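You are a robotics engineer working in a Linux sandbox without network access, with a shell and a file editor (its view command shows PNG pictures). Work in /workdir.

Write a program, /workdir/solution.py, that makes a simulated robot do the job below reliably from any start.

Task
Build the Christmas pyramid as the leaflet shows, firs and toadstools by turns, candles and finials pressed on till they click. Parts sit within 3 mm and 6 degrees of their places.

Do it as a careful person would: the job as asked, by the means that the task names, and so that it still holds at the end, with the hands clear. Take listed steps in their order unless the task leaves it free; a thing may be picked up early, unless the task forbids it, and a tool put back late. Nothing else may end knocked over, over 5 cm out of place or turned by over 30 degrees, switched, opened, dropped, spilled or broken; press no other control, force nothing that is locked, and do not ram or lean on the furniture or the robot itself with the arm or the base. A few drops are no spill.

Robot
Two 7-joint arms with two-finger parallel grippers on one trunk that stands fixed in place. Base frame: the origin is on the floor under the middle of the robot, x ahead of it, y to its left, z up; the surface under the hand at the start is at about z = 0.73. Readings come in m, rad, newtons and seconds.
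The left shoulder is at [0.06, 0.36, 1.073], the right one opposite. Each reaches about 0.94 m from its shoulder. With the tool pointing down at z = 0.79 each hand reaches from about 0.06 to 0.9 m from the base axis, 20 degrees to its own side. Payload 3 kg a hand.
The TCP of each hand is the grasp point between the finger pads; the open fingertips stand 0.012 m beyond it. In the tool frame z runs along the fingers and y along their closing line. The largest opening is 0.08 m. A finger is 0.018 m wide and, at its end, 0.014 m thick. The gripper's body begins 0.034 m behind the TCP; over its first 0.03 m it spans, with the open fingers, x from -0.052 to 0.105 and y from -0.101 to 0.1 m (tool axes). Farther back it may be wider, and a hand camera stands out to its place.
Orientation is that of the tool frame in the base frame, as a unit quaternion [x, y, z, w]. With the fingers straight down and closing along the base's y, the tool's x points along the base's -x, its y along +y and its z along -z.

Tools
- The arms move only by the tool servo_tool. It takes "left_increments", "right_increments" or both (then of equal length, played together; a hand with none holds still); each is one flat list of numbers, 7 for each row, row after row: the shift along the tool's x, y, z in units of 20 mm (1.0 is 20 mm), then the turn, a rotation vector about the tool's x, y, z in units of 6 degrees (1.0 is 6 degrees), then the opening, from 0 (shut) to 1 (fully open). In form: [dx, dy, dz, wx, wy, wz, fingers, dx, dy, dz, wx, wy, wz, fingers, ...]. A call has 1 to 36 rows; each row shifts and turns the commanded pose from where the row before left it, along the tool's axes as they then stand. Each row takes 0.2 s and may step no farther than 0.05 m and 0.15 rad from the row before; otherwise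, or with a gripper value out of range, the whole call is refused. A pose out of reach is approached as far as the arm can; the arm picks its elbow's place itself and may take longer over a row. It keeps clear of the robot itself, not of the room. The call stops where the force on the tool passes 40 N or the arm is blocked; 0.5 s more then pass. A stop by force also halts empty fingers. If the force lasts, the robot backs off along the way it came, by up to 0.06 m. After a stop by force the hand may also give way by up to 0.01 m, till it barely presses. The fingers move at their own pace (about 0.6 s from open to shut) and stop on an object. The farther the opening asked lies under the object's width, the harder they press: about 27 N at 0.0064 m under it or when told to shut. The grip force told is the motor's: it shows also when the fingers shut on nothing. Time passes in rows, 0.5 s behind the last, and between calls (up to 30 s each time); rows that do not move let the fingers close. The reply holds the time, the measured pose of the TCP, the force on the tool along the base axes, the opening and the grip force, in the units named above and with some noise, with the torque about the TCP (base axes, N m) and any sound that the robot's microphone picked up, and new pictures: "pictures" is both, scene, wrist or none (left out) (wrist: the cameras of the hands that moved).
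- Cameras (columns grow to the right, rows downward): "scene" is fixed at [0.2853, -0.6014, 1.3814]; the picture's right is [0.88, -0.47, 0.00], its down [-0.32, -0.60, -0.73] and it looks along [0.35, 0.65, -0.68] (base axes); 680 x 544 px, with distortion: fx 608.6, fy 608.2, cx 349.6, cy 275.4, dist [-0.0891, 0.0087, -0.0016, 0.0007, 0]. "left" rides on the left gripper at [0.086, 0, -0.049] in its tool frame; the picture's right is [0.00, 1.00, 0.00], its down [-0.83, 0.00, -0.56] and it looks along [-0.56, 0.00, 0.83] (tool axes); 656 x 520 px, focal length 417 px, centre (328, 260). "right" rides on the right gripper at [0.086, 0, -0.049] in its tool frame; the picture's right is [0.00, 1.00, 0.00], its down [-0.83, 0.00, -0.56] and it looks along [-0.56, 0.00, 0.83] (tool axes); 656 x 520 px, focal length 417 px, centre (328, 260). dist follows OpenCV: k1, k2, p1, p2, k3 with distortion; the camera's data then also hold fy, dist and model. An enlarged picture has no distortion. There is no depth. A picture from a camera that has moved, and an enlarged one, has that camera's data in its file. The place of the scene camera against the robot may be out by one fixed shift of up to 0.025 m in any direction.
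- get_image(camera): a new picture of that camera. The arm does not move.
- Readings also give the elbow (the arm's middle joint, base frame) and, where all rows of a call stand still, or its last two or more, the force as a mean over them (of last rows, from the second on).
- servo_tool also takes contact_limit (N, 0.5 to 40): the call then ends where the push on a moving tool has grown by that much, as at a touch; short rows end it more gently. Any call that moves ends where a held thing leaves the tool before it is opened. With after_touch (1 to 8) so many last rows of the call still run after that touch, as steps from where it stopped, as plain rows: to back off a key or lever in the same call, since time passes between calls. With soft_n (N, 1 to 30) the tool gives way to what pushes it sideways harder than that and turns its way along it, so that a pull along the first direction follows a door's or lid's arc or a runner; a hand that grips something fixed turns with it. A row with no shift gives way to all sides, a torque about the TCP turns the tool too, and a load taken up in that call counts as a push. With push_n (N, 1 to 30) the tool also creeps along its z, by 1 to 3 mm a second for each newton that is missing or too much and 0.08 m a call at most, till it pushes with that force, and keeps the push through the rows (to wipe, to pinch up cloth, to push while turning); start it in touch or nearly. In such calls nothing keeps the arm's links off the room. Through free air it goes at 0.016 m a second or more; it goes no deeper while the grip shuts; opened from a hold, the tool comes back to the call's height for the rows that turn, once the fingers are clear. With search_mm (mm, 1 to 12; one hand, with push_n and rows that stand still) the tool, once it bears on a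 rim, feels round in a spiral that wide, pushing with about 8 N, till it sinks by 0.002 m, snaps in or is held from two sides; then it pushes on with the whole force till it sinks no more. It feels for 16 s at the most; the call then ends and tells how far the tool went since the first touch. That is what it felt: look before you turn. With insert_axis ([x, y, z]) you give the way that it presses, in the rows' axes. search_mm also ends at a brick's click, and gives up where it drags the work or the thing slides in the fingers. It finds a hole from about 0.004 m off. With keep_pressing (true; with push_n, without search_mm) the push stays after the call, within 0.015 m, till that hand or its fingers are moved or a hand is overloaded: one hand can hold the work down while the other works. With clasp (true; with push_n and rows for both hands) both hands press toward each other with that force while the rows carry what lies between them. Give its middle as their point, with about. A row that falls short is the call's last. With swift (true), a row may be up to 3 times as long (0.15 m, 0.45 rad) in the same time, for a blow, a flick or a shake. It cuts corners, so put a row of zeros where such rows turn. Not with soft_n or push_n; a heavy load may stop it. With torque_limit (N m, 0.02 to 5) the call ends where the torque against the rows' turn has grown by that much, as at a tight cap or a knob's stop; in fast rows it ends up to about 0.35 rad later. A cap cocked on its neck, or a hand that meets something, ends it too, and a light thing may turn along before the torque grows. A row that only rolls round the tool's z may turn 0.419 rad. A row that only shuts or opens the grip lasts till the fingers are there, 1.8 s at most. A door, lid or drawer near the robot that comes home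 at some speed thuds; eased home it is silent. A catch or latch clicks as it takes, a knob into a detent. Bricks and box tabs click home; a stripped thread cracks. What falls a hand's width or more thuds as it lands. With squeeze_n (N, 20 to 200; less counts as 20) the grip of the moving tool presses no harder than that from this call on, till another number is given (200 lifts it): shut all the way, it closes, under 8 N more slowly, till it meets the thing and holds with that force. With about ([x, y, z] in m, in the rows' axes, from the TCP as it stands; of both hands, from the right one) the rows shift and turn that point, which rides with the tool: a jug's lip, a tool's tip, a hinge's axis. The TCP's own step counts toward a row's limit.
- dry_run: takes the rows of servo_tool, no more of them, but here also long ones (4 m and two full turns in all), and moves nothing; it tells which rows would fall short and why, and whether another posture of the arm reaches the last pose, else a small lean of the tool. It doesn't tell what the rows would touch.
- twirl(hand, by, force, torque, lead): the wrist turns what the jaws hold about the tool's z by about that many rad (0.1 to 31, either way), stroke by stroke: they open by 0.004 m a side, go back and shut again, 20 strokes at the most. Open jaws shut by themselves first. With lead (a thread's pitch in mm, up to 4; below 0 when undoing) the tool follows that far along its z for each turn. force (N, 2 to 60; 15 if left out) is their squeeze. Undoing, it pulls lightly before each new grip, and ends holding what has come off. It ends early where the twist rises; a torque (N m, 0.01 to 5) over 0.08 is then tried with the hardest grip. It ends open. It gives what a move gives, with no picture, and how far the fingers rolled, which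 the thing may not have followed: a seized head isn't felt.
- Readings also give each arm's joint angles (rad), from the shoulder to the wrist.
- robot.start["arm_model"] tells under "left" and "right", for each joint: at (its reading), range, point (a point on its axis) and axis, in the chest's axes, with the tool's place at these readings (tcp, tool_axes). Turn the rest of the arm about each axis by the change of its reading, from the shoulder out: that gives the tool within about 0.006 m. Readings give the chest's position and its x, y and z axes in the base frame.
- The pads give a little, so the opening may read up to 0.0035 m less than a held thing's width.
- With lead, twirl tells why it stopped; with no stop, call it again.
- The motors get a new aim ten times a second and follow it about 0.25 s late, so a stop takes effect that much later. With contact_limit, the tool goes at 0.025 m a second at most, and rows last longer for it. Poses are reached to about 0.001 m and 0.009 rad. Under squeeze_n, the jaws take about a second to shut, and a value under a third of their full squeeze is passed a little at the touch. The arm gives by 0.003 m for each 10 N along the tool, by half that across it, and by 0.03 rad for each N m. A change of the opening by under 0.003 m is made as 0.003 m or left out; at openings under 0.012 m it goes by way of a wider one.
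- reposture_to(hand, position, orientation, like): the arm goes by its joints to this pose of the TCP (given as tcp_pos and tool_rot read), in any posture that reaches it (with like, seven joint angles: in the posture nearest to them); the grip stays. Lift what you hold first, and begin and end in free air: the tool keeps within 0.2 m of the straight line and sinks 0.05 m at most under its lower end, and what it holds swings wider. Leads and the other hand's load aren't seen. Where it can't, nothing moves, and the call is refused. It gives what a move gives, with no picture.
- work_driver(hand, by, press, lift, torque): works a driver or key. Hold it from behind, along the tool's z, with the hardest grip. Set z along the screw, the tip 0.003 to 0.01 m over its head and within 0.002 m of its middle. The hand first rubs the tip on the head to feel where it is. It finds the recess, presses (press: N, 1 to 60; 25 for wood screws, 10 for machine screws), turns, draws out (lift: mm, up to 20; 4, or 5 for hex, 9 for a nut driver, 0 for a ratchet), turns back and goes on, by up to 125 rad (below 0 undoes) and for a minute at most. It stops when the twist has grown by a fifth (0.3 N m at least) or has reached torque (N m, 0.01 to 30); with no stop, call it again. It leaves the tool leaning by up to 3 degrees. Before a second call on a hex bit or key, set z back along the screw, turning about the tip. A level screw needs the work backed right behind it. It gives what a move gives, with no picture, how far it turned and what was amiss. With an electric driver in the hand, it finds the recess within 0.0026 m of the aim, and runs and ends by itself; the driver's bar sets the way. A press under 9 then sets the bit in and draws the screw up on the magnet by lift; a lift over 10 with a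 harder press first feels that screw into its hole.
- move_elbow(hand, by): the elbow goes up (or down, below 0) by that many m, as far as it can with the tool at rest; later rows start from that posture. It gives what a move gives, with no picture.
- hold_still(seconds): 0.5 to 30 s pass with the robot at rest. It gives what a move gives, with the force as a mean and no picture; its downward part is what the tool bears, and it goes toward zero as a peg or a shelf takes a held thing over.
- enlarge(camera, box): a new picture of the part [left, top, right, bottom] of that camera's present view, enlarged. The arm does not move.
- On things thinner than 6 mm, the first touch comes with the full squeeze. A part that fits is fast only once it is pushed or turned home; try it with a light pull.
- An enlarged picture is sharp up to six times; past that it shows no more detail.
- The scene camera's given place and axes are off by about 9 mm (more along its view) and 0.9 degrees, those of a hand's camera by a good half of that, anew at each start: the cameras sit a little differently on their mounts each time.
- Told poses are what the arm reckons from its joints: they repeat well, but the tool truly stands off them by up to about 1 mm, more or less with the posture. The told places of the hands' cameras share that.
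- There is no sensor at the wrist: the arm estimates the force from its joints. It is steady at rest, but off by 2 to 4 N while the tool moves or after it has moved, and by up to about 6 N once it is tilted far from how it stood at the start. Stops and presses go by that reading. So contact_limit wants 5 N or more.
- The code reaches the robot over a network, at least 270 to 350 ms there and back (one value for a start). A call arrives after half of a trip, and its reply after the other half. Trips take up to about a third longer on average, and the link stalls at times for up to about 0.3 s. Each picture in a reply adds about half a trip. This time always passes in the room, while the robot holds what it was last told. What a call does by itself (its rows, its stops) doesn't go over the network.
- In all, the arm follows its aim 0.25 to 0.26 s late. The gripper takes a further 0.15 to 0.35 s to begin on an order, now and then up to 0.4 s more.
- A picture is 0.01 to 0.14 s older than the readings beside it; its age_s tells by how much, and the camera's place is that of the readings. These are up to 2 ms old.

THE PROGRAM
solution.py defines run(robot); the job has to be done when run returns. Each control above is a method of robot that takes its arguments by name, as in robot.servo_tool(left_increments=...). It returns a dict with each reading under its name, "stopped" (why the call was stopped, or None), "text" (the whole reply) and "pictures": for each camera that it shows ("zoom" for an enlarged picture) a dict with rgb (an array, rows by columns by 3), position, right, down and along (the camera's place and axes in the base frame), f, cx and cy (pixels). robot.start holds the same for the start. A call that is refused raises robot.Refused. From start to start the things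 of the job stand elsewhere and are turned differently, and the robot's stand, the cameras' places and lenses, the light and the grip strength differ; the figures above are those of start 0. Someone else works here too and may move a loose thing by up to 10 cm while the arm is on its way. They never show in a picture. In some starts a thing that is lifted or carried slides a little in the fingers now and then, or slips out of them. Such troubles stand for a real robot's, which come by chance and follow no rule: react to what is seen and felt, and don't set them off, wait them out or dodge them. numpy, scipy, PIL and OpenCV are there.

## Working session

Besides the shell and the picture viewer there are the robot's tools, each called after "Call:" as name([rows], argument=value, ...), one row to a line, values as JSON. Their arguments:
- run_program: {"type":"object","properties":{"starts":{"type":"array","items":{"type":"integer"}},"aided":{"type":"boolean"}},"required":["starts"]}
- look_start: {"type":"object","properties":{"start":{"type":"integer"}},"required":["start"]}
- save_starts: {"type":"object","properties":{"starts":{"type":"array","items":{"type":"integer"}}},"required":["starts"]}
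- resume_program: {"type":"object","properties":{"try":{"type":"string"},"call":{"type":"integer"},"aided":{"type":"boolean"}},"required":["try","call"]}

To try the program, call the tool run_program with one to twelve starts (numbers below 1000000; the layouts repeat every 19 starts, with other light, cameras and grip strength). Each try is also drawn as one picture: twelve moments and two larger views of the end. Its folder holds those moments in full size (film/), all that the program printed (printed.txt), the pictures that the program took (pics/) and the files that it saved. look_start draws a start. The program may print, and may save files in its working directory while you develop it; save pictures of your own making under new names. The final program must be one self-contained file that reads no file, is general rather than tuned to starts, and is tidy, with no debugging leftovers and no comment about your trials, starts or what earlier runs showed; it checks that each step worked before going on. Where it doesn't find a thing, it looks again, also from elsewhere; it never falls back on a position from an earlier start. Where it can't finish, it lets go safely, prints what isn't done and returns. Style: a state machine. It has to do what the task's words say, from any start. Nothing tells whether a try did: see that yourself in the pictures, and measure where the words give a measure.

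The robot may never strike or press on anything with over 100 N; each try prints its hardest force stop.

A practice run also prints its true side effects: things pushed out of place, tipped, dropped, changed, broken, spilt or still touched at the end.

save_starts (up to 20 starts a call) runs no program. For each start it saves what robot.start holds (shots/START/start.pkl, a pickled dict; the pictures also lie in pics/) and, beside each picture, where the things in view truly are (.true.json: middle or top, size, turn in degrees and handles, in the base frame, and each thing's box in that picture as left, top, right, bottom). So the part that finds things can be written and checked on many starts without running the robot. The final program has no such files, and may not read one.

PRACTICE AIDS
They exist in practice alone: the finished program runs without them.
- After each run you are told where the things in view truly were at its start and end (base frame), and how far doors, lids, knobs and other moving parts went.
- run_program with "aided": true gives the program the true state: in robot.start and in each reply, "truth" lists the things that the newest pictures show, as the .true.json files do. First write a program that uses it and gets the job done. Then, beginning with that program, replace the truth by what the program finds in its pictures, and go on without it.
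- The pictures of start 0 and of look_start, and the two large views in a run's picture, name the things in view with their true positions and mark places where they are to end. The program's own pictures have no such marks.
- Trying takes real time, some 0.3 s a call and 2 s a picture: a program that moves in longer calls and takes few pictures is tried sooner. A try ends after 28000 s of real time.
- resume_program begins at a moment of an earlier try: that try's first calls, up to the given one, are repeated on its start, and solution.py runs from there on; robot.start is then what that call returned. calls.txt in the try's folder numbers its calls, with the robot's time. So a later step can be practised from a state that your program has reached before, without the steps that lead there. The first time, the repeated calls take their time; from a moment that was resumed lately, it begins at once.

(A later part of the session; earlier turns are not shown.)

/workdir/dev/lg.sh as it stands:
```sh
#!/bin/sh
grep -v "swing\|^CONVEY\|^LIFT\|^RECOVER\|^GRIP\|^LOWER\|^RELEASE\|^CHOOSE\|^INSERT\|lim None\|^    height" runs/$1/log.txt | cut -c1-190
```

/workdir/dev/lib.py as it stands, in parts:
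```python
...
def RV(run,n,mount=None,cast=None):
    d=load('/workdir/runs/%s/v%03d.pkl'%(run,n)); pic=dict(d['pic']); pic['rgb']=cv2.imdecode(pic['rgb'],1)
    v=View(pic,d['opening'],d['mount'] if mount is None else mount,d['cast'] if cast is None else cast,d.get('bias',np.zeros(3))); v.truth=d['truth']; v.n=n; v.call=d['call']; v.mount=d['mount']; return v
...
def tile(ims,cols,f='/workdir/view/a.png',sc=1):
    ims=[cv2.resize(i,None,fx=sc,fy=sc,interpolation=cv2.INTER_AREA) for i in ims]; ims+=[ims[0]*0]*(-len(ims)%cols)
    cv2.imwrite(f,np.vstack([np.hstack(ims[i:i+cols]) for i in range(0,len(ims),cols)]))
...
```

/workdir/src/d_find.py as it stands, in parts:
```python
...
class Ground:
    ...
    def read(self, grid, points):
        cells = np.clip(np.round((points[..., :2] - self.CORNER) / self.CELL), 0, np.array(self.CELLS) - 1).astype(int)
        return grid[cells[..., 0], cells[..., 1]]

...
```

```bash
cd /workdir && sh dev/lg.sh 021_start104 | tail -90; ls runs/021_start104 | head -100 | tr '\n' ' '; cat dev/hook.py
```

```text
    confirm candle v[59, 60, 61, 62, 63, 64, 65, 66, 67, 68] score 0.88 moved [ 0.4 -0.2  1.8] potted
    confirm finial v[59, 60, 61, 62, 63, 64, 65, 66, 67, 68] score 0.87 moved [ 0.4 -1.   0.4] 
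    confirm finial v[59, 60, 61, 62, 63, 64, 65, 66, 67, 68] score 0.75 moved [ 0.3 -1.  -1.1] 
    confirm foot v[59, 60, 61, 62, 63, 64, 65, 66, 67, 68] score 0.45 moved [ 0.1 -0.   1.1] 
    confirm turntable v[59, 60, 61, 62, 63, 64, 65, 66, 67, 68] score 0.85 moved [-0.2 -0.3  0.6] 
    confirm fir v[59, 60, 61, 62, 63, 64, 65, 66, 67, 68] score 0.76 moved [-1.  -0.9  0.9] 
    confirm toadstool v[59, 60, 61, 62, 63, 64, 65, 66, 67, 68] score 0.82 moved [-0.4 -0.8  0.2] 
    confirm fir v[59, 60, 61, 62, 63, 64, 65, 66, 67, 68] score 0.76 moved [-0.6 -0.6 -0.3] 
    confirm vane wheel v[59, 60, 61, 62, 63, 64, 65, 66, 67, 68] score 0.96 moved [ 0.  -0.   0.6] 
    confirm beam v[59, 60, 61, 62, 63, 64, 65, 66, 67, 68] score 0.98 moved [0.  0.  0.1] 
    confirm pillar v[59, 60, 61, 62, 63, 64, 65, 66, 67, 68] score 0.90 moved [ 0.1 -0.1  0.6] potted
    confirm pillar v[59, 60, 61, 62, 63, 64, 65, 66, 67, 68] score 0.90 moved [-0.   0.   1.2] potted
    confirm candle v[59, 60, 61, 62, 63, 64, 65, 66, 67, 68] score 0.92 moved [-0.1  0.   1.5] potted
    confirm candle v[59, 60, 61, 62, 63, 64, 65, 66, 67, 68] score 0.89 moved [0.1 0.  1.6] potted
    confirm candle v[59, 60, 61, 62, 63, 64, 65, 66, 67, 68] score 0.89 moved [-0.  -0.   1.7] potted
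    confirm candle v[59, 60, 61, 62, 63, 64, 65, 66, 67, 68] score 0.89 moved [0.  0.  1.7] potted
    confirm finial v[59, 60, 61, 62, 63, 64, 65, 66, 67, 68] score 0.87 moved [-0. -0. -0.] 
    confirm finial v[59, 60, 61, 62, 63, 64, 65, 66, 67, 68] score 0.74 moved [ 0.  0. -0.] 
    forgot [] missing ['toadstool']
   cpu 23.8
SEARCH t=363 call 153 view 68
    confirm foot v[69, 70, 71, 72, 73, 74, 75, 76, 77, 78] score 0.44 moved [-0.4 -0.1  0.9] 
    confirm turntable v[69, 70, 71, 72, 73, 74, 75, 76, 77, 78] score 0.82 moved [-0.5 -0.5  0.7] 
    confirm fir v[69, 70, 71, 72, 73, 74, 75, 76, 77, 78] score 0.77 moved [-2.2 -2.1  0.9] 
    confirm toadstool v[69, 70, 71, 72, 73, 74, 75, 76, 77, 78] score 0.83 moved [ 0.6 -2.   0.4] 
    confirm fir v[69, 70, 71, 72, 73, 74, 75, 76, 77, 78] score 0.75 moved [-0.   0.6  1. ] 
    confirm vane wheel v[69, 70, 71, 72, 73, 74, 75, 76, 77, 78] score 0.97 moved [-0.5  0.8  0.8] 
    confirm beam v[69, 70, 71, 72, 73, 74, 75, 76, 77, 78] score 0.96 moved [-0.5 -0.1  0.6] 
    confirm pillar v[69, 70, 71, 72, 73, 74, 75, 76, 77, 78] score 0.90 moved [-0.5  0.4  1.3] potted
    confirm pillar v[69, 70, 71, 72, 73, 74, 75, 76, 77, 78] score 0.88 moved [0.5 0.3 1. ] potted
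    confirm candle v[69, 70, 71, 72, 73, 74, 75, 76, 77, 78] score 0.89 moved [-0.2  0.4  1.5] potted
    confirm candle v[69, 70, 71, 72, 73, 74, 75, 76, 77, 78] score 0.92 moved [-0.4  0.3  1.7] potted
    confirm candle v[69, 70, 71, 72, 73, 74, 75, 76, 77, 78] score 0.91 moved [0.5 0.3 1.4] potted
    confirm candle v[69, 70, 71, 72, 73, 74, 75, 76, 77, 78] score 0.91 moved [-0.2  0.1  1.6] potted
    confirm finial v[69, 70, 71, 72, 73, 74, 75, 76, 77, 78] score 0.93 moved [-0.  -0.5  0.3] 
    confirm finial v[69, 70, 71, 72, 73, 74, 75, 76, 77, 78] score 0.83 moved [-0.6  1.1  1.5] 
    confirm foot v[69, 70, 71, 72, 73, 74, 75, 76, 77, 78] score 0.43 moved [-0.  -0.   0.9] 
    confirm turntable v[69, 70, 71, 72, 73, 74, 75, 76, 77, 78] score 0.83 moved [-0.5 -0.5  0.7] 
    confirm fir v[69, 70, 71, 72, 73, 74, 75, 76, 77, 78] score 0.77 moved [-2.2 -2.1  0.9] 
    confirm toadstool v[69, 70, 71, 72, 73, 74, 75, 76, 77, 78] score 0.83 moved [ 0.6 -2.   0.5] 
    confirm fir v[69, 70, 71, 72, 73, 74, 75, 76, 77, 78] score 0.75 moved [0.  0.6 1. ] 
    confirm vane wheel v[69, 70, 71, 72, 73, 74, 75, 76, 77, 78] score 0.97 moved [0.1 0.  0.8] 
    confirm beam v[69, 70, 71, 72, 73, 74, 75, 76, 77, 78] score 0.96 moved [-0.   0.   0.6] 
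    confirm pillar v[69, 70, 71, 72, 73, 74, 75, 76, 77, 78] score 0.89 moved [0.  0.  1.2] potted
    confirm pillar v[69, 70, 71, 72, 73, 74, 75, 76, 77, 78] score 0.88 moved [ 0. -0.  1.] potted
    confirm candle v[69, 70, 71, 72, 73, 74, 75, 76, 77, 78] score 0.89 moved [-0.   0.   1.5] potted
    confirm candle v[69, 70, 71, 72, 73, 74, 75, 76, 77, 78] score 0.91 moved [-0.  -0.   1.7] potted
    confirm candle v[69, 70, 71, 72, 73, 74, 75, 76, 77, 78] score 0.91 moved [ 0.  -0.   1.4] potted
    confirm candle v[69, 70, 71, 72, 73, 74, 75, 76, 77, 78] score 0.93 moved [-0.   0.4  1.3] potted
    confirm finial v[69, 70, 71, 72, 73, 74, 75, 76, 77, 78] score 0.94 moved [-0.   0.   0.2] 
    confirm finial v[69, 70, 71, 72, 73, 74, 75, 76, 77, 78] score 0.83 moved [ 0. -0.  0.] 
    forgot [] missing ['toadstool']
   cpu 22.3
SEARCH t=419 call 174 view 78
    confirm foot v[79, 80, 81, 82, 83, 84, 85, 86, 87, 88] score 0.46 moved [0.5 0.2 1.2] 
    confirm turntable v[79, 80, 81, 82, 83, 84, 85, 86, 87, 88] score 0.88 moved [-0.4 -0.3  0.8] 
    confirm fir v[79, 80, 81, 82, 83, 84, 85, 86, 87, 88] score 0.73 moved [-2.4 -2.3  1.5] 
    confirm toadstool v[79, 80, 81, 82, 83, 84, 85, 86, 87, 88] score 0.84 moved [ 0.2 -2.   0.8] 
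    confirm fir v[79, 80, 81, 82, 83, 84, 85, 86, 87, 88] score 0.77 moved [0.3 0.7 0.4] 
    confirm vane wheel v[79, 80, 81, 82, 83, 84, 85, 86, 87, 88] score 0.97 moved [ 0.4 -0.8  0.7] 
    confirm beam v[79, 80, 81, 82, 83, 84, 85, 86, 87, 88] score 0.94 moved [-0.1  0.2  0.4] 
    confirm pillar v[79, 80, 81, 82, 83, 84, 85, 86, 87, 88] score 0.90 moved [-0.5 -1.6  1.1] potted
    confirm pillar v[79, 80, 81, 82, 83, 84, 85, 86, 87, 88] score 0.88 moved [-0.7 -0.1  1.3] potted
    confirm candle v[79, 80, 81, 82, 83, 84, 85, 86, 87, 88] score 0.90 moved [ 0.1 -0.2  1.5] potted
    confirm candle v[79, 80, 81, 82, 83, 84, 85, 86, 87, 88] score 0.90 moved [ 0.7 -0.2  0.3] potted
    confirm candle v[79, 80, 81, 82, 83, 84, 85, 86, 87, 88] score 0.83 moved [0.3 0.1 1.2] potted
    confirm candle v[79, 80, 81, 82, 83, 84, 85, 86, 87, 88] score 0.87 moved [ 0.2 -0.3  1.9] potted
    confirm finial v[79, 80, 81, 82, 83, 84, 85, 86, 87, 88] score 0.91 moved [-0.1  0.3 -0.1] 
    confirm finial v[79, 80, 81, 82, 83, 84, 85, 86, 87, 88] score 0.73 moved [ 0.6 -1.5 -1.8] 
    confirm foot v[79, 80, 81, 82, 83, 84, 85, 86, 87, 88] score 0.46 moved [-0.  -0.   1.1] 
    confirm turntable v[79, 80, 81, 82, 83, 84, 85, 86, 87, 88] score 0.87 moved [-0.4 -0.3  0.7] 
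    confirm fir v[79, 80, 81, 82, 83, 84, 85, 86, 87, 88] score 0.73 moved [-2.4 -2.3  1.5] 
    confirm toadstool v[79, 80, 81, 82, 83, 84, 85, 86, 87, 88] score 0.80 moved [ 0.2 -2.   0.8] 
    confirm fir v[79, 80, 81, 82, 83, 84, 85, 86, 87, 88] score 0.77 moved [0.3 0.7 0.4] 
    confirm vane wheel v[79, 80, 81, 82, 83, 84, 85, 86, 87, 88] score 0.97 moved [-0.7 -0.8  0.4] 
    confirm beam v[79, 80, 81, 82, 83, 84, 85, 86, 87, 88] score 0.94 moved [ 0.  -0.   0.4] 
    confirm pillar v[79, 80, 81, 82, 83, 84, 85, 86, 87, 88] score 0.90 moved [0.  0.  1.2] potted
    confirm pillar v[79, 80, 81, 82, 83, 84, 85, 86, 87, 88] score 0.88 moved [-0.  -0.   1.2] potted
    confirm candle v[79, 80, 81, 82, 83, 84, 85, 86, 87, 88] score 0.91 moved [ 0.  -0.   1.5] potted
    confirm candle v[79, 80, 81, 82, 83, 84, 85, 86, 87, 88] score 0.91 moved [0.  0.  0.3] potted
    confirm candle v[79, 80, 81, 82, 83, 84, 85, 86, 87, 88] score 0.86 moved [-0.   0.   1.2] potted
    confirm candle v[79, 80, 81, 82, 83, 84, 85, 86, 87, 88] score 0.87 moved [0.1 0.  1.7] potted
    confirm finial v[79, 80, 81, 82, 83, 84, 85, 86, 87, 88] score 0.90 moved [ 0. -0. -0.] 
    confirm finial v[79, 80, 81, 82, 83, 84, 85, 86, 87, 88] score 0.75 moved [ 0.  -0.1 -0.1] 
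    forgot [] missing ['toadstool']
   cpu 21.8
SEARCH t=475 call 196 view 88
    forgot [] missing ['toadstool']
GIVE_UP t=475 call 196 view 88
FINISH t=475 call 196 view 88
calls.txt film film.png ground.pkl log.txt pics printed.txt s022_approach.pkl s022_choose.pkl s024_lower.pkl s025_grip.pkl s026_lift.pkl s027_convey.pkl s028_aim.pkl s029_insert.pkl s030_release.pkl s032_approach.pkl s032_check.pkl s032_choose.pkl s035_choose.pkl s035_recover.pkl s035_review.pkl s042_approach.pkl s042_choose.pkl s044_lower.pkl s045_grip.pkl s046_lift.pkl s047_convey.pkl s048_choose.pkl s048_recover.pkl s048_review.pkl s055_approach.pkl s055_choose.pkl s057_lower.pkl s058_grip.pkl s059_lift.pkl s060_convey.pkl s061_aim.pkl s063_insert.pkl s064_release.pkl s066_approach.pkl s066_check.pkl s066_choose.pkl s069_lower.pkl s070_grip.pkl s071_lift.pkl s072_convey.pkl s073_aim.pkl s075_insert.pkl s076_release.pkl s078_approach.pkl s078_check.pkl s078_choose.pkl s080_lower.pkl s081_grip.pkl s082_lift.pkl s083_convey.pkl s085_aim.pkl s087_insert.pkl s088_release.pkl s090_approach.pkl s090_check.pkl s090_choose.pkl s092_lower.pkl s093_grip.pkl s094_lift.pkl s095_convey.pkl s097_aim.pkl s099_insert.pkl s100_release.pkl s102_approach.pkl s102_check.pkl s102_choose.pkl s105_lower.pkl s106_grip.pkl s107_twist.pkl s110_approach.pkl s110_choose.pkl s113_lower.pkl s114_grip.pkl s115_lift.pkl s116_convey.pkl s119_aim.pkl s121_insert.pkl s122_release.pkl s124_check.pkl s124_choose.pkl s124_recover.pkl s124_review.pkl s132_choose.pkl s132_search.pkl s153_choose.pkl s153_search.pkl s174_choose.pkl s174_search.pkl s196_choose.pkl s196_finish.pkl s196_give_up.pkl s196_search.pkl solution.py 

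# ---- development hooks (not part of the final program)
import pickle, time, os, zlib, traceback
LOG=open('log.txt','w'); NV=[0]; TRUTH={}; JOB=[None]
np.set_printoptions(precision=1,suppress=True,linewidth=200)
def log(*a): print(*a,file=LOG,flush=True)
class Spy:
    def __init__(s,r): s.r=r; s.start=r.start; s.Refused=r.Refused; s.n=0; s.t=0; s.truth=r.start.get('truth')
    def __getattr__(s,name):
        f=getattr(s.r,name)
        def g(**k):
            try: r=f(**k)
            except s.Refused as e: s.n+=1; log('   REFUSED',name,e); raise
            s.n+=1; s.t=r.get('t',s.t)
            if r.get('truth'): s.truth=r['truth']
            h=k.get('hand') or ('left' if 'left_increments' in k else 'right')
            if name=='servo_tool':
                extra=[l for l in r['text'].split('\n') if not l.startswith(('t:','left','right','chest','truth','stopped'))]
                log('   #%d servo %s rows %d lim %s -> z %.1f F %s open %.1f'%(s.n,h[0],len(k[h+'_increments'])//7,k.get('contact_limit') or k.get('push_n') and 'FEEL',r[h+'_tcp_pos'][2]*1e3-730,r[h+'_force'],r[h+'_opening']*1e3),(r.get('stopped') or '')[:160 if k.get('push_n') else 75],extra or '')
            elif name=='reposture_to': log('   #%d swing %s'%(s.n,h[0]),np.array(r[h+'_tcp_pos'])*1e3,'qerr %.2f'%np.abs(np.array(k['like'])-r[h+'_joint angles']).max(),'open %.1f'%(r[h+'_opening']*1e3),r.get('stopped') or '')
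            return r
        return g
_vinit=View.__init__
def vinit(self,picture,opening,mount=np.eye(4),cast=None,bias=np.zeros(3)):
    _vinit(self,picture,opening,mount,cast,bias); NV[0]+=1; self.n=NV[0]; j=JOB[0]
    if j:
        pic=dict(picture); pic['rgb']=cv2.imencode('.png',np.asarray(picture['rgb']),[cv2.IMWRITE_PNG_COMPRESSION,1])[1]
        pickle.dump(dict(pic=pic,opening=opening,mount=mount,cast=cast,bias=bias,truth=j.robot.truth,call=j.robot.n),open('v%03d.pkl'%self.n,'wb'))
View.__init__=vinit
KN={'pyramid foot':FOOT,'pyramid turntable':TURNTABLE,'little fir':FIR,'toadstool':TOADSTOOL,'cross beam':BEAM,'turned pillar':PILLAR,'vane wheel':VANE,'red finial':FINIAL,'pyramid candle':CANDLE}
def err(t):
    c=apply(t.pose,t.kind.middle); tt=[x for x in JOB[0].robot.truth or () if KN.get(x['name']) is t.kind]
    if not tt: return ''
    x=min(tt,key=lambda x:norm(c-x['centre'])); return 'err %s tilt %.0f/%d z0 %.0f'%((c-x['centre'])*1e3,angle_between(UP,t.pose[:3,2])/DEG,x['tilt'],x['foot_top_z'][0]*1e3-730)
def snap(j):
    sc=j.scene
    return dict(things=[(t.kind.name,t.pose,t in sc.built,t.slot and (sc.things.index(t.slot.holder),t.slot.point,t.slot.number)) for t in sc.things],built=[sc.things.index(t) for t in sc.built],potted=[t.shape is t.kind.potted for t in sc.things],rings=[r.pose for r in sc.rings],fast=[t.fast for t in sc.things],
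        bias=[h.bias for h in j.hands],hands=[(h.joints,h.mount,h.cast,h.grasp,h.load and h.load in sc.things and sc.things.index(h.load),h.width,h.jaws) for h in j.hands],middle=j.middle,hand=j.hands.index(j.hand),view=NV[0],call=j.robot.n)
def wrap_state(name):
    f=getattr(Job,name)
    def g(self):
        t0=time.process_time(); log('%s t=%.0f call %d view %d'%(name.upper(),self.robot.t,self.robot.n,NV[0]))
        if self.scene and self.scene.things: pickle.dump(snap(self),open('s%03d_%s.pkl'%(self.robot.n,name),'wb'))
        known=list(self.scene.things) if self.scene else []
        try: r=f(self)
        except Trouble as e: log('  TROUBLE',e); raise
        if name in('search','review','inspect'): log('    forgot',[t.kind.name for t in known if t not in self.scene.things],'missing',[k.name for k in self.scene.missing()])
        if name=='survey': g_=self.scene.ground; pickle.dump(zlib.compress(pickle.dumps(g_.__dict__)),open('ground.pkl','wb'))
        if name in('survey','search','review','inspect'):
            for t in self.scene.things:
              if name=='survey' or t not in known or t.score<0.6: log('    ',t.kind.name,'%.2f'%t.score,t.pose[:3,3]*1e3,'axis',t.pose[:3,2]*10,err(t))
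        if name=='choose' and self.carry and r in(self.approach,self.convey):
            c=self.carry; log('  plan',c.thing.kind.name,c.pick.hand.name,'cost %.1f'%c.cost,'twist %.0f'%(c.twist/DEG),'slot' if c.goal.slot else 'spot' if c.shove is None else 'SHOVE %s'%(c.shove*1e3),'tilts %.0f/%.0f'%(angle_between(-UP,c.pick.tool[:3,2])/DEG,angle_between(-UP,c.place.tool[:3,2])/DEG),'up' if c.place.tool[2,0]>0 else 'low','at',c.pick.grasp.tool[:3,3]*1e3,'open %.0f'%(c.pick.opening*1e3))
        if name in('approach','check'): log('  ',self.carry.thing.kind.name,err(self.carry.thing))
        if name=='check' and self.carry.goal.slot: t=self.carry.thing; log('   off slot',(t.pose[:3,3]-self.carry.goal.slot.pose[:3,3])*1e3)
        if time.process_time()-t0>2: log('   cpu %.1f'%(time.process_time()-t0))
        return r
    g.__name__=name; setattr(Job,name,g)
for _n in 'orient survey review search choose approach lower shove grip twist lift convey aim insert press tamp release check recover inspect give_up finish'.split():
    if hasattr(Job,_n): wrap_state(_n)
_refit=refit
def refit(thing,view,*a,**k):
    p0=thing.pose; q=_refit(thing,view,*a,**k); d=inverse(view.tool)@thing.pose@inverse(p0)@view.tool
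    log('    refit v%d q %.2f'%(view.n,q),d[:3,3]*1e3,rotvec(d[:3,:3])/DEG,err(thing)); return q
_sight=Scene.sight
def sight(self,view):
    QS.clear(); p0=self.built[0].pose; r=_sight(self,view); f=self.built[0]
    log('    sight v%d %s q %.2f'%(view.n,r,max(QS)),(f.pose[:3,3]-p0[:3,3])*1e3,err(f),*['tt lean %s yaw %.0f'%(t.pose[:2,2]*178,yaw_of(t.pose)/DEG) for t in self.placed(TURNTABLE)]); return r
Scene.sight=sight
QS=[]; _fp=Scene.fit_pyramid
def fp(self,*a): r=_fp(self,*a); QS.append(r[0]); return r
Scene.fit_pyramid=fp
_confirm=Search.confirm
def confirm(self,start,rough=False,**k):
    t=_confirm(self,start,rough,**k)
    if not rough: log('    confirm %s v%s score %.2f moved'%(t.kind.name,[v.n for v in self.views],t.score),(t.heart-start.heart)*1e3,'potted'*(t.shape is t.kind.potted))
    return t
Search.confirm=confirm
_observe=Job.observe
def observe(self):
    _observe(self); h=self.hand
    if self.carry.goal.slot: log('    lag',(h.aim-h.tool)[:3,3]*1e3,'off',(h.tool@h.grasp-self.wanted(0)@h.grasp)[:3,3]*1e3)
Job.observe=observe
_height=Job.height
def height(self): h=_height(self); log('    height %.1f'%(h*1e3)); return h
Job.height=height
def run(robot):
    j=Job(Spy(robot)); JOB[0]=j; t0=time.time()
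    if RESUME:
        j.scene=Scene(Ground.__new__(Ground)); j.scene.ground.__dict__=pickle.loads(zlib.decompress(RESUME['ground'])); j.planner=Planner(j.scene,j.hands); S=RESUME['snap']
        K={k.name:k for k in Scene.KINDS}; j.scene.things=[Thing(K[n],p) for n,p,_,_ in S['things']]; j.scene.built=[j.scene.things[i] for i in S['built']]
        for t,(_,_,_,sl) in zip(j.scene.things,S['things']): t.slot=sl and Slot(j.scene.things[sl[0]],sl[1]/MM,sl[2])
        for h,(_,m,c,g,l,w,jw) in zip(j.hands,S['hands']): h.mount,h.cast,h.grasp,h.width,h.jaws,h.view=m,c,g,w,jw,None; h.load=None if l is None else j.scene.things[l]
        for h,b in zip(j.hands,S.get('bias',())): h.bias=b
        for t,p in zip(j.scene.things,S.get('potted',())): t.shape=t.kind.potted if p else t.shape
        for k,t in enumerate(j.scene.things): t.score=1; t.fast=S['fast'][k] if 'fast' in S else t.fast or t in j.scene.built; t.pose=pose(t.pose[:3,3],turn(rotvec(t.pose[:3,:3])))
        j.scene.ground.offboard=cv2.distanceTransform(1-j.scene.ground.boards,cv2.DIST_L2,5)*Ground.CELL
        j.scene.rings=[Thing(RING,p) for p in S.get('rings',())]
        j.middle=S['middle']; j.hand=j.hands[S['hand']]; j.orient=j.choose
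    if STOP_AFTER:
        ch=j.choose
        def choose():
            return None if len(j.scene.built)>=STOP_AFTER else ch()
        j.choose=choose
        if RESUME: j.orient=choose
    try: j.run()
    except Exception: log(traceback.format_exc()); print(traceback.format_exc()[-700:])
    print('sim %.0f real %.0f cpu %.0f calls %d views %d '%(j.robot.t,time.time()-t0,time.process_time(),j.robot.n,NV[0]))
```

```bash
cd /workdir && sh dev/lg.sh 021_start104 | grep -v "confirm.*v\[.*,.*,.*,.*" | sed -n '18,150p' | head -130; cat runs/021_start104/printed.txt
```

```text
     finial 0.85 [ 604.6 -169.1  748.5] axis [-4.9  8.7  0.8] err [-0.1  0.9  0.5] tilt 85/90 z0 10
     finial 0.79 [ 577.7 -323.5  741.7] axis [ 1.7 -9.6 -2.1] err [-0.3  0.4  0.3] tilt 102/104 z0 -4
   cpu 62.4
  plan foot left cost 0.2 twist 0 spot tilts 0/0 low at [ 0.  0. 38.] open 28
APPROACH t=38 call 22 view 22
    confirm foot v[23] score 0.83 moved [-0.3 -0.7  0.9] 
   foot err [-0.5 -1.3  0.9] tilt 0/0 z0 0
   #25 servo l rows 11 lim 8 -> z 38.1 F [-1.3, -0.7, 0.5] open 27.5  
AIM t=83 call 28 view 23
    refit v24 q 0.68 [-0.4  0.  -0.1] [ 0.   0.  -0.2] err [ 1.1 -1.   0.7] tilt 0/0 z0 50
    refit v24 q 0.67 [-0. -0.  0.] [0. 0. 0.] err [ 1.1 -1.   0.7] tilt 0/0 z0 50
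   #30 servo l rows 18 lim 8 -> z 37.9 F [-0.9, -0.3, -2.6] open 15.1  
CHECK t=94 call 32 view 25
    refit v25 q 0.91 [-0.3  0.4 -0.9] [0.1 0.2 0.3] err [ 1.1 -0.7  0.9] tilt 0/0 z0 0
   foot err [ 1.1 -0.7  0. ] tilt 0/0 z0 0
  plan turntable left cost 0.1 twist 0 slot tilts 0/0 low at [  0.   0. 157.] open 18
APPROACH t=94 call 32 view 25
    confirm turntable v[26] score 0.12 moved [-0.6  2.   1.3] 
  TROUBLE the turntable lies 57 mm and 22 degrees off
REVIEW t=102 call 35 view 26
    confirm turntable v[27, 28, 29] score 0.86 moved [-0.4 -0.6 -1.2] 
    confirm beam v[27, 28, 29] score 0.95 moved [-0.9 -0.   0.9] 
    confirm toadstool v[27, 28, 29] score 0.88 moved [-1.6 -1.3 -0.5] 
    confirm toadstool v[27, 28, 29] score 0.93 moved [-0.5  0.3  1.5] 
    confirm fir v[27, 28, 29] score 0.80 moved [0.3 0.3 1.6] 
    confirm fir v[27, 28, 29] score 0.79 moved [0.8 0.4 2.5] 
    forgot [] missing []
  plan turntable left cost 0.2 twist 0 slot tilts 8/15 up at [ -0.8   0.  156.9] open 18
APPROACH t=113 call 42 view 29
    confirm turntable v[30] score 0.88 moved [ 0.4 -0.1  0.2] 
   turntable err [ 1.6 -1.   0.8] tilt 23/23 z0 -11
   #45 servo l rows 13 lim 8 -> z 155.4 F [-1.1, -1.1, 0.1] open 18.2  
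  TROUBLE the turntable has left the fingers
REVIEW t=128 call 48 view 30
    confirm foot v[31, 32, 33] score 0.78 moved [-0.5  0.2  1.4] 
    confirm toadstool v[31, 32, 33] score 0.96 moved [1.9 1.3 1.4] 
    confirm toadstool v[31, 32, 33] score 0.95 moved [ 1.2 -0.2  0.5] 
    confirm fir v[31, 32, 33] score 0.88 moved [ 0.9 -0.3  0.1] 
    forgot [] missing []
     turntable 0.63 [776.1 240.9 727.4] axis [1.6 0.6 9.9] err [-2.  -3.7 -1.9] tilt 10/13 z0 -14
   cpu 4.1
  plan turntable left cost 0.2 twist 0 slot tilts 10/0 low at [  0.   0. 157.] open 18
APPROACH t=138 call 55 view 33
    confirm turntable v[34] score 0.76 moved [0.4 0.8 1.5] 
   turntable err [-0.9 -1.5 -0.6] tilt 11/13 z0 -14
   #58 servo l rows 13 lim 8 -> z 152.6 F [-0.5, -1.2, -0.1] open 18.4  
AIM t=157 call 61 view 34
    refit v35 q 0.85 [-4.2  0.  -1.2] [0.3 3.5 2.1] err [ 1.2 -0.3  0.2] tilt 4/3 z0 78
    sight v35 True q 0.87 [-0.1 -0.1  1.4] err [ 0.5 -0.6  1.4] tilt 0/0 z0 0
    lag [ 0.1 -0.   0.3] off [-4.5  1.5 56.9]
   #63 servo l rows 7 lim 8 -> z 203.8 F [-1.3, -0.6, -0.8] open 6.0  
    refit v36 q 0.84 [-0.   0.  -0.1] [-0.   0.   0.3] err [ 1.1 -0.6  1.2] tilt 0/0 z0 48
    sight v36 True q 0.87 [ 0.2 -0.   0.2] err [ 0.7 -0.7  1.6] tilt 0/0 z0 0
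    lag [0.  0.1 0.5] off [-1.1  0.2 23.6]
   #64 servo l rows 11 lim 8 -> z 179.4 F [-0.6, -0.9, 0.5] open 6.0  
CHECK t=168 call 66 view 37
    sight v37 True q 0.89 [-0.4 -0.2  0. ] err [ 0.3 -0.8  1.6] tilt 0/0 z0 0
    refit v37 q 0.85 [-0.5 -0.1  0.8] [0.  0.1 0.5] err [ 0.6 -1.   0.9] tilt 0/0 z0 24
   turntable err [ 0.6 -1.   0.9] tilt 0/0 z0 24
   off slot [ 0.1 -0.1 -0.7]
  plan fir left cost 1.3 twist 0 slot tilts 30/30 low at [-1.5  0.  23.6] open 37
APPROACH t=168 call 66 view 37
    confirm fir v[38] score 0.98 moved [-2.3 -0.5  1.1] 
   fir err [-0.4 -1.3  1.1] tilt 0/0 z0 10
   #70 servo l rows 15 lim 8 -> z 33.8 F [-0.3, 0.2, 0.6] open 36.9  
AIM t=187 call 73 view 38
    refit v39 q 0.83 [-0.3  0.1  0.4] [ 0.1 -0.1 -0.1] err [-0.9 -1.4  1.2] tilt 0/0 z0 120
    sight v39 True q 0.87 [-0.4 -0.1 -0.1] err [-0.2 -0.9  1.5] tilt 0/0 z0 0 tt lean [-1.1 -1. ] yaw 1
    lag [0.3 0.5 0.1] off [ 0.9 -0.3 67.5]
   #75 servo l rows 12 lim 8 -> z 86.2 F [-1.5, -0.3, -0.4] open 22.4  
    refit v40 q 0.88 [-0.1 -0.   0.1] [-0.1 -0.   0.1] err [-0.8 -1.6  1.6] tilt 0/0 z0 62
    sight v40 True q 0.86 [-0.3 -0.1 -0.1] err [-0.4 -1.   1.4] tilt 0/0 z0 0 tt lean [-0.6 -1. ] yaw 1
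    lag [-0.3 -0.1  0.1] off [ 0.2  0.6 10. ]
   #76 servo l rows 7 lim 8 -> z 75.0 F [-2.0, -1.4, 1.8] open 22.4  
CHECK t=199 call 78 view 41
    sight v41 True q 0.88 [ 0.3  0.2 -0.1] err [-0.1 -0.8  1.2] tilt 0/0 z0 0 tt lean [3.7 2.8] yaw 1
    refit v41 q 0.95 [ 2.   1.1 -0.4] [ 0.4 -1.4 -0.5] err [-0.5 -1.2  0.7] tilt 2/2 z0 50
   fir err [-0.5 -1.2  0.7] tilt 2/2 z0 50
   off slot [-0.  -0.4 -0.6]
  plan toadstool left cost 0.7 twist 0 slot tilts 30/30 low at [-4.5  0.  29.6] open 39
APPROACH t=199 call 78 view 41
    confirm toadstool v[42] score 0.95 moved [-2.1 -0.5  1.4] 
   toadstool err [-0.5 -1.   1.9] tilt 0/0 z0 10
   #81 servo l rows 11 lim 8 -> z 40.4 F [-0.6, -0.7, 0.8] open 38.4  
AIM t=216 call 85 view 42
    refit v43 q 0.89 [0.1 0.  0.3] [ 0.2  0.1 -0.1] err [ 1.4 -1.7  1.5] tilt 1/0 z0 103
    sight v43 True q 0.90 [ 0.9 -0.7 -0.2] err [ 0.9 -1.5  1. ] tilt 0/0 z0 0 tt lean [5.3 3.6] yaw 1
    lag [ 0.4 -0.3 -0.4] off [-1.4  0.5 50.7]
   #87 servo l rows 9 lim 8 -> z 92.6 F [-1.1, -0.7, 1.3] open 25.8  
    refit v44 q 0.89 [ 0.3  0.  -0.3] [ 0.  -0.5 -0. ] err [ 0.7 -0.6  1. ] tilt 1/0 z0 62
    sight v44 True q 0.87 [ 0.2 -0.2  0.6] err [ 1.1 -1.6  1.6] tilt 0/0 z0 0 tt lean [5.5 3.7] yaw 0
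    lag [-0.4 -0.4  0.1] off [-0.2  0.7  9.6]
   #88 servo l rows 7 lim 8 -> z 82.3 F [-2.0, -1.3, 1.9] open 25.8  
CHECK t=227 call 90 view 45
    sight v45 True q 0.90 [-0.3 -0.1 -0.5] err [ 0.8 -1.8  1.1] tilt 0/0 z0 0 tt lean [1.1 6.1] yaw -0
    refit v45 q 0.92 [ 0.4  2.7 -0.2] [ 0.7  0.2 -2.9] err [ 0.2 -1.   1.9] tilt 2/2 z0 50
   toadstool err [ 0.2 -1.   1.9] tilt 2/2 z0 50
   off slot [-0.6  0.3 -0. ]
  plan fir left cost 1.8 twist 0 slot tilts 30/30 low at [-1.5  0.  23.6] open 37
APPROACH t=227 call 90 view 45
    confirm fir v[46] score 0.97 moved [-0.1 -1.2  1.3] 
   fir err [ 0.7 -1.9  1.3] tilt 0/0 z0 0
   #93 servo l rows 15 lim 8 -> z 23.5 F [-1.3, 0.5, 0.5] open 37.9  
AIM t=249 call 97 view 46
    refit v47 q 0.85 [-0.   0.1 -0. ] [-0.2 -0.4  0.1] err [1.3 0.1 0.9] tilt 1/0 z0 122
    sight v47 True q 0.89 [0.6 1.5 0. ] err [ 1.4 -0.3  1.2] tilt 0/0 z0 0 tt lean [0.6 6.9] yaw -0
    lag [ 0.1  0.1 -0.1] off [-0.2 -1.8 68.7]
   #99 servo l rows 13 lim 8 -> z 86.7 F [0.1, -1.1, 1.5] open 22.4  
    refit v48 q 0.90 [-0.2  0.   0.1] [ 0.1  0.1 -0. ] err [0.7 0.8 1.4] tilt 0/0 z0 63
    sight v48 True q 0.85 [ 0.1  0.4 -0.1] err [1.4 0.1 1.1] tilt 0/0 z0 0 tt lean [0.6 7.5] yaw -1
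    lag [ 0.   0.9 -0.2] off [ 0.3 -1.1 10.3]
   #100 servo l rows 7 lim 8 -> z 74.8 F [-0.3, -1.2, 0.0] open 22.4  
CHECK t=262 call 102 view 49
    sight v49 True q 0.90 [-0.2  0.   0.1] err [1.3 0.  1.2] tilt 0/0 z0 0 tt lean [-5.6  1.5] yaw -0
    refit v49 q 0.95 [0.6 3.  0.6] [ 1.5 -0.6 -0.8] err [1.  0.8 0.8] tilt 2/2 z0 51
   fir err [1.  0.8 0.8] tilt 2/2 z0 51
   off slot [ 0.3  0.7 -0.7]
  plan turntable left cost 1.7 twist 90 spot tilts 17/17 low at [ -0.8   0.  156.9] open 18
APPROACH t=262 call 102 view 49
    sight v50 True q 0.91 [ 0.2 -0.3 -0.8] err [ 1.4 -0.2  0.3] tilt 0/0 z0 0 tt lean [-5.4  1. ] yaw -1
   turntable err [1.7 0.3 0.3] tilt 2/2 z0 22
   #106 servo l rows 13 lim 8 -> z 180.6 F [-0.5, -0.9, 0.5] open 18.4  
TWIST t=273 call 107 view 50
    sight v51 True q 0.91 [-1.3  1.   0. ] err [0.1 0.7 0.4] tilt 0/0 z0 0 tt lean [-2.3 -5.9] yaw 90
  plan toadstool left cost 1.7 twist 0 slot tilts 6/75 up at [-5.9  0.  27.8] open 39
APPROACH t=282 call 110 view 51
    confirm toadstool v[52] score 0.93 moved [-0.8  0.9 -0.5] 
   toadstool err [-0.3  1.1  0.6] tilt 81/82 z0 -9
   #114 servo l rows 12 lim 8 -> z 20.0 F [-0.1, -0.2, 0.9] open 38.9  
AIM t=301 call 119 view 52
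approach: the turntable lies 57 mm and 22 degrees off
convey: the turntable has left the fingers
check: the toadstool is not home: 0.7 mm and 17.7 degrees off
Not found: toadstool
Not done: 1 toadstool, 2 pillar, 4 candle, 1 beam, 2 finial, 1 vane wheel
sim 501 real 579 cpu 159 calls 198 views 88 
```

```bash
cd /workdir && grep -n "AIM t=301" runs/021_start104/log.txt; awk '/^AIM t=301/,/^SEARCH/' runs/021_start104/log.txt | cut -c1-200 | head -50
cat > dev/t58.py <<'E'
exec(open('/workdir/dev/lib.py').read())
run=sys.argv[1]
tile([RV(run,int(n)).rgb[:,:,::-1] for n in sys.argv[2:]],3,sc=0.9)
E
export OMP_NUM_THREADS=1 OPENBLAS_NUM_THREADS=1; python3 dev/t58.py 021_start104 53 54 55 56 57 58
```

```text
303:AIM t=301 call 119 view 52
AIM t=301 call 119 view 52
   #120 servo l rows 1 lim None -> z 132.2 F [-1.5, 0.0, 1.2] open 25.8  
    refit v53 q 0.89 [-0.3  0.1  0.3] [ 0.1 -5.5  0.3] err [ 0.5  0.5 -0.2] tilt 6/0 z0 105
    sight v53 True q 0.89 [ 0.3 -1.8 -0.5] err [ 0.4 -0.8 -0.2] tilt 1/0 z0 0 tt lean [-1.9 -5.7] yaw 90
    lag [ 0.4 -0.  -0. ] off [ 0.4  3.5 51.5]
   #121 servo l rows 10 lim 8 -> z 90.1 F [-0.7, -0.4, 1.3] open 25.8  
    refit v54 q 0.88 [ 0.3  0.  -0.1] [ 0.2 -0.5  1.3] err [ 0.9  0.4 -0.7] tilt 1/5 z0 62
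    sight v54 True q 0.91 [ 0.   0.3 -0.2] err [ 0.4 -0.5 -0.3] tilt 1/0 z0 0 tt lean [-2.  -5.9] yaw 90
    lag [0.2 0.1 0. ] off [ 0.6  0.2 10.1]
INSERT t=305 call 121 view 54
    height 10.1
   #122 servo l rows 7 lim 8 -> z 82.6 F [0.0, 0.8, 3.3] open 25.8 stopped in row 7 (left hand): the force on the tool changed by as much as w 
    height 2.6
    height 2.6
    height 2.6
RELEASE t=308 call 122 view 54
   #123 servo l rows 1 lim None -> z 82.4 F [-1.3, 0.2, 1.3] open 34.8  
   #124 servo l rows 6 lim None -> z 131.2 F [-1.4, 0.1, 0.9] open 34.8  
CHECK t=312 call 124 view 55
    sight v55 True q 0.90 [-0.4 -0.6 -0.1] err [ 0.1 -1.1 -0.5] tilt 1/0 z0 0 tt lean [-3.1 -2.2] yaw 90
    refit v55 q 0.40 [ -8.1  14.3 -18. ] [ 2.  14.4 10.1] err [-15.3 -27.   28.3] tilt 18/155 z0 18
  TROUBLE the toadstool is not home: 0.7 mm and 17.7 degrees off
RECOVER t=312 call 124 view 55
CHOOSE t=312 call 124 view 55
REVIEW t=312 call 124 view 55
   #125 servo l rows 1 lim None -> z 131.2 F [-1.3, 0.3, 1.0] open 79.7  
   #126 swing l [734.9 142.1 960.3] qerr 0.02 open 79.7 
   #127 swing l [714.1 164.9 978.7] qerr 0.02 open 79.7 
   #129 swing l [694.8 122.2 978.5] qerr 0.01 open 79.7 
   #131 swing l [707.   86.9 978.3] qerr 0.01 open 79.7 
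    confirm foot v[56, 57, 58] score 0.49 moved [0.4 0.5 1.7] 
    confirm turntable v[56, 57, 58] score 0.82 moved [-0.5 -0.6  0.9] 
    confirm fir v[56, 57, 58] score 0.69 moved [0.5 0.3 0.7] 
    confirm toadstool v[56, 57, 58] score 0.82 moved [-1.6  0.6  0.5] 
    confirm fir v[56, 57, 58] score 0.76 moved [-2.4 -1.8  0.9] 
    confirm toadstool v[56, 57, 58] score 0.03 moved [ 1.5 -5.3 -8.2] 
    forgot ['toadstool'] missing ['toadstool']
   cpu 4.1
CHOOSE t=324 call 132 view 58
SEARCH t=324 call 132 view 58
```

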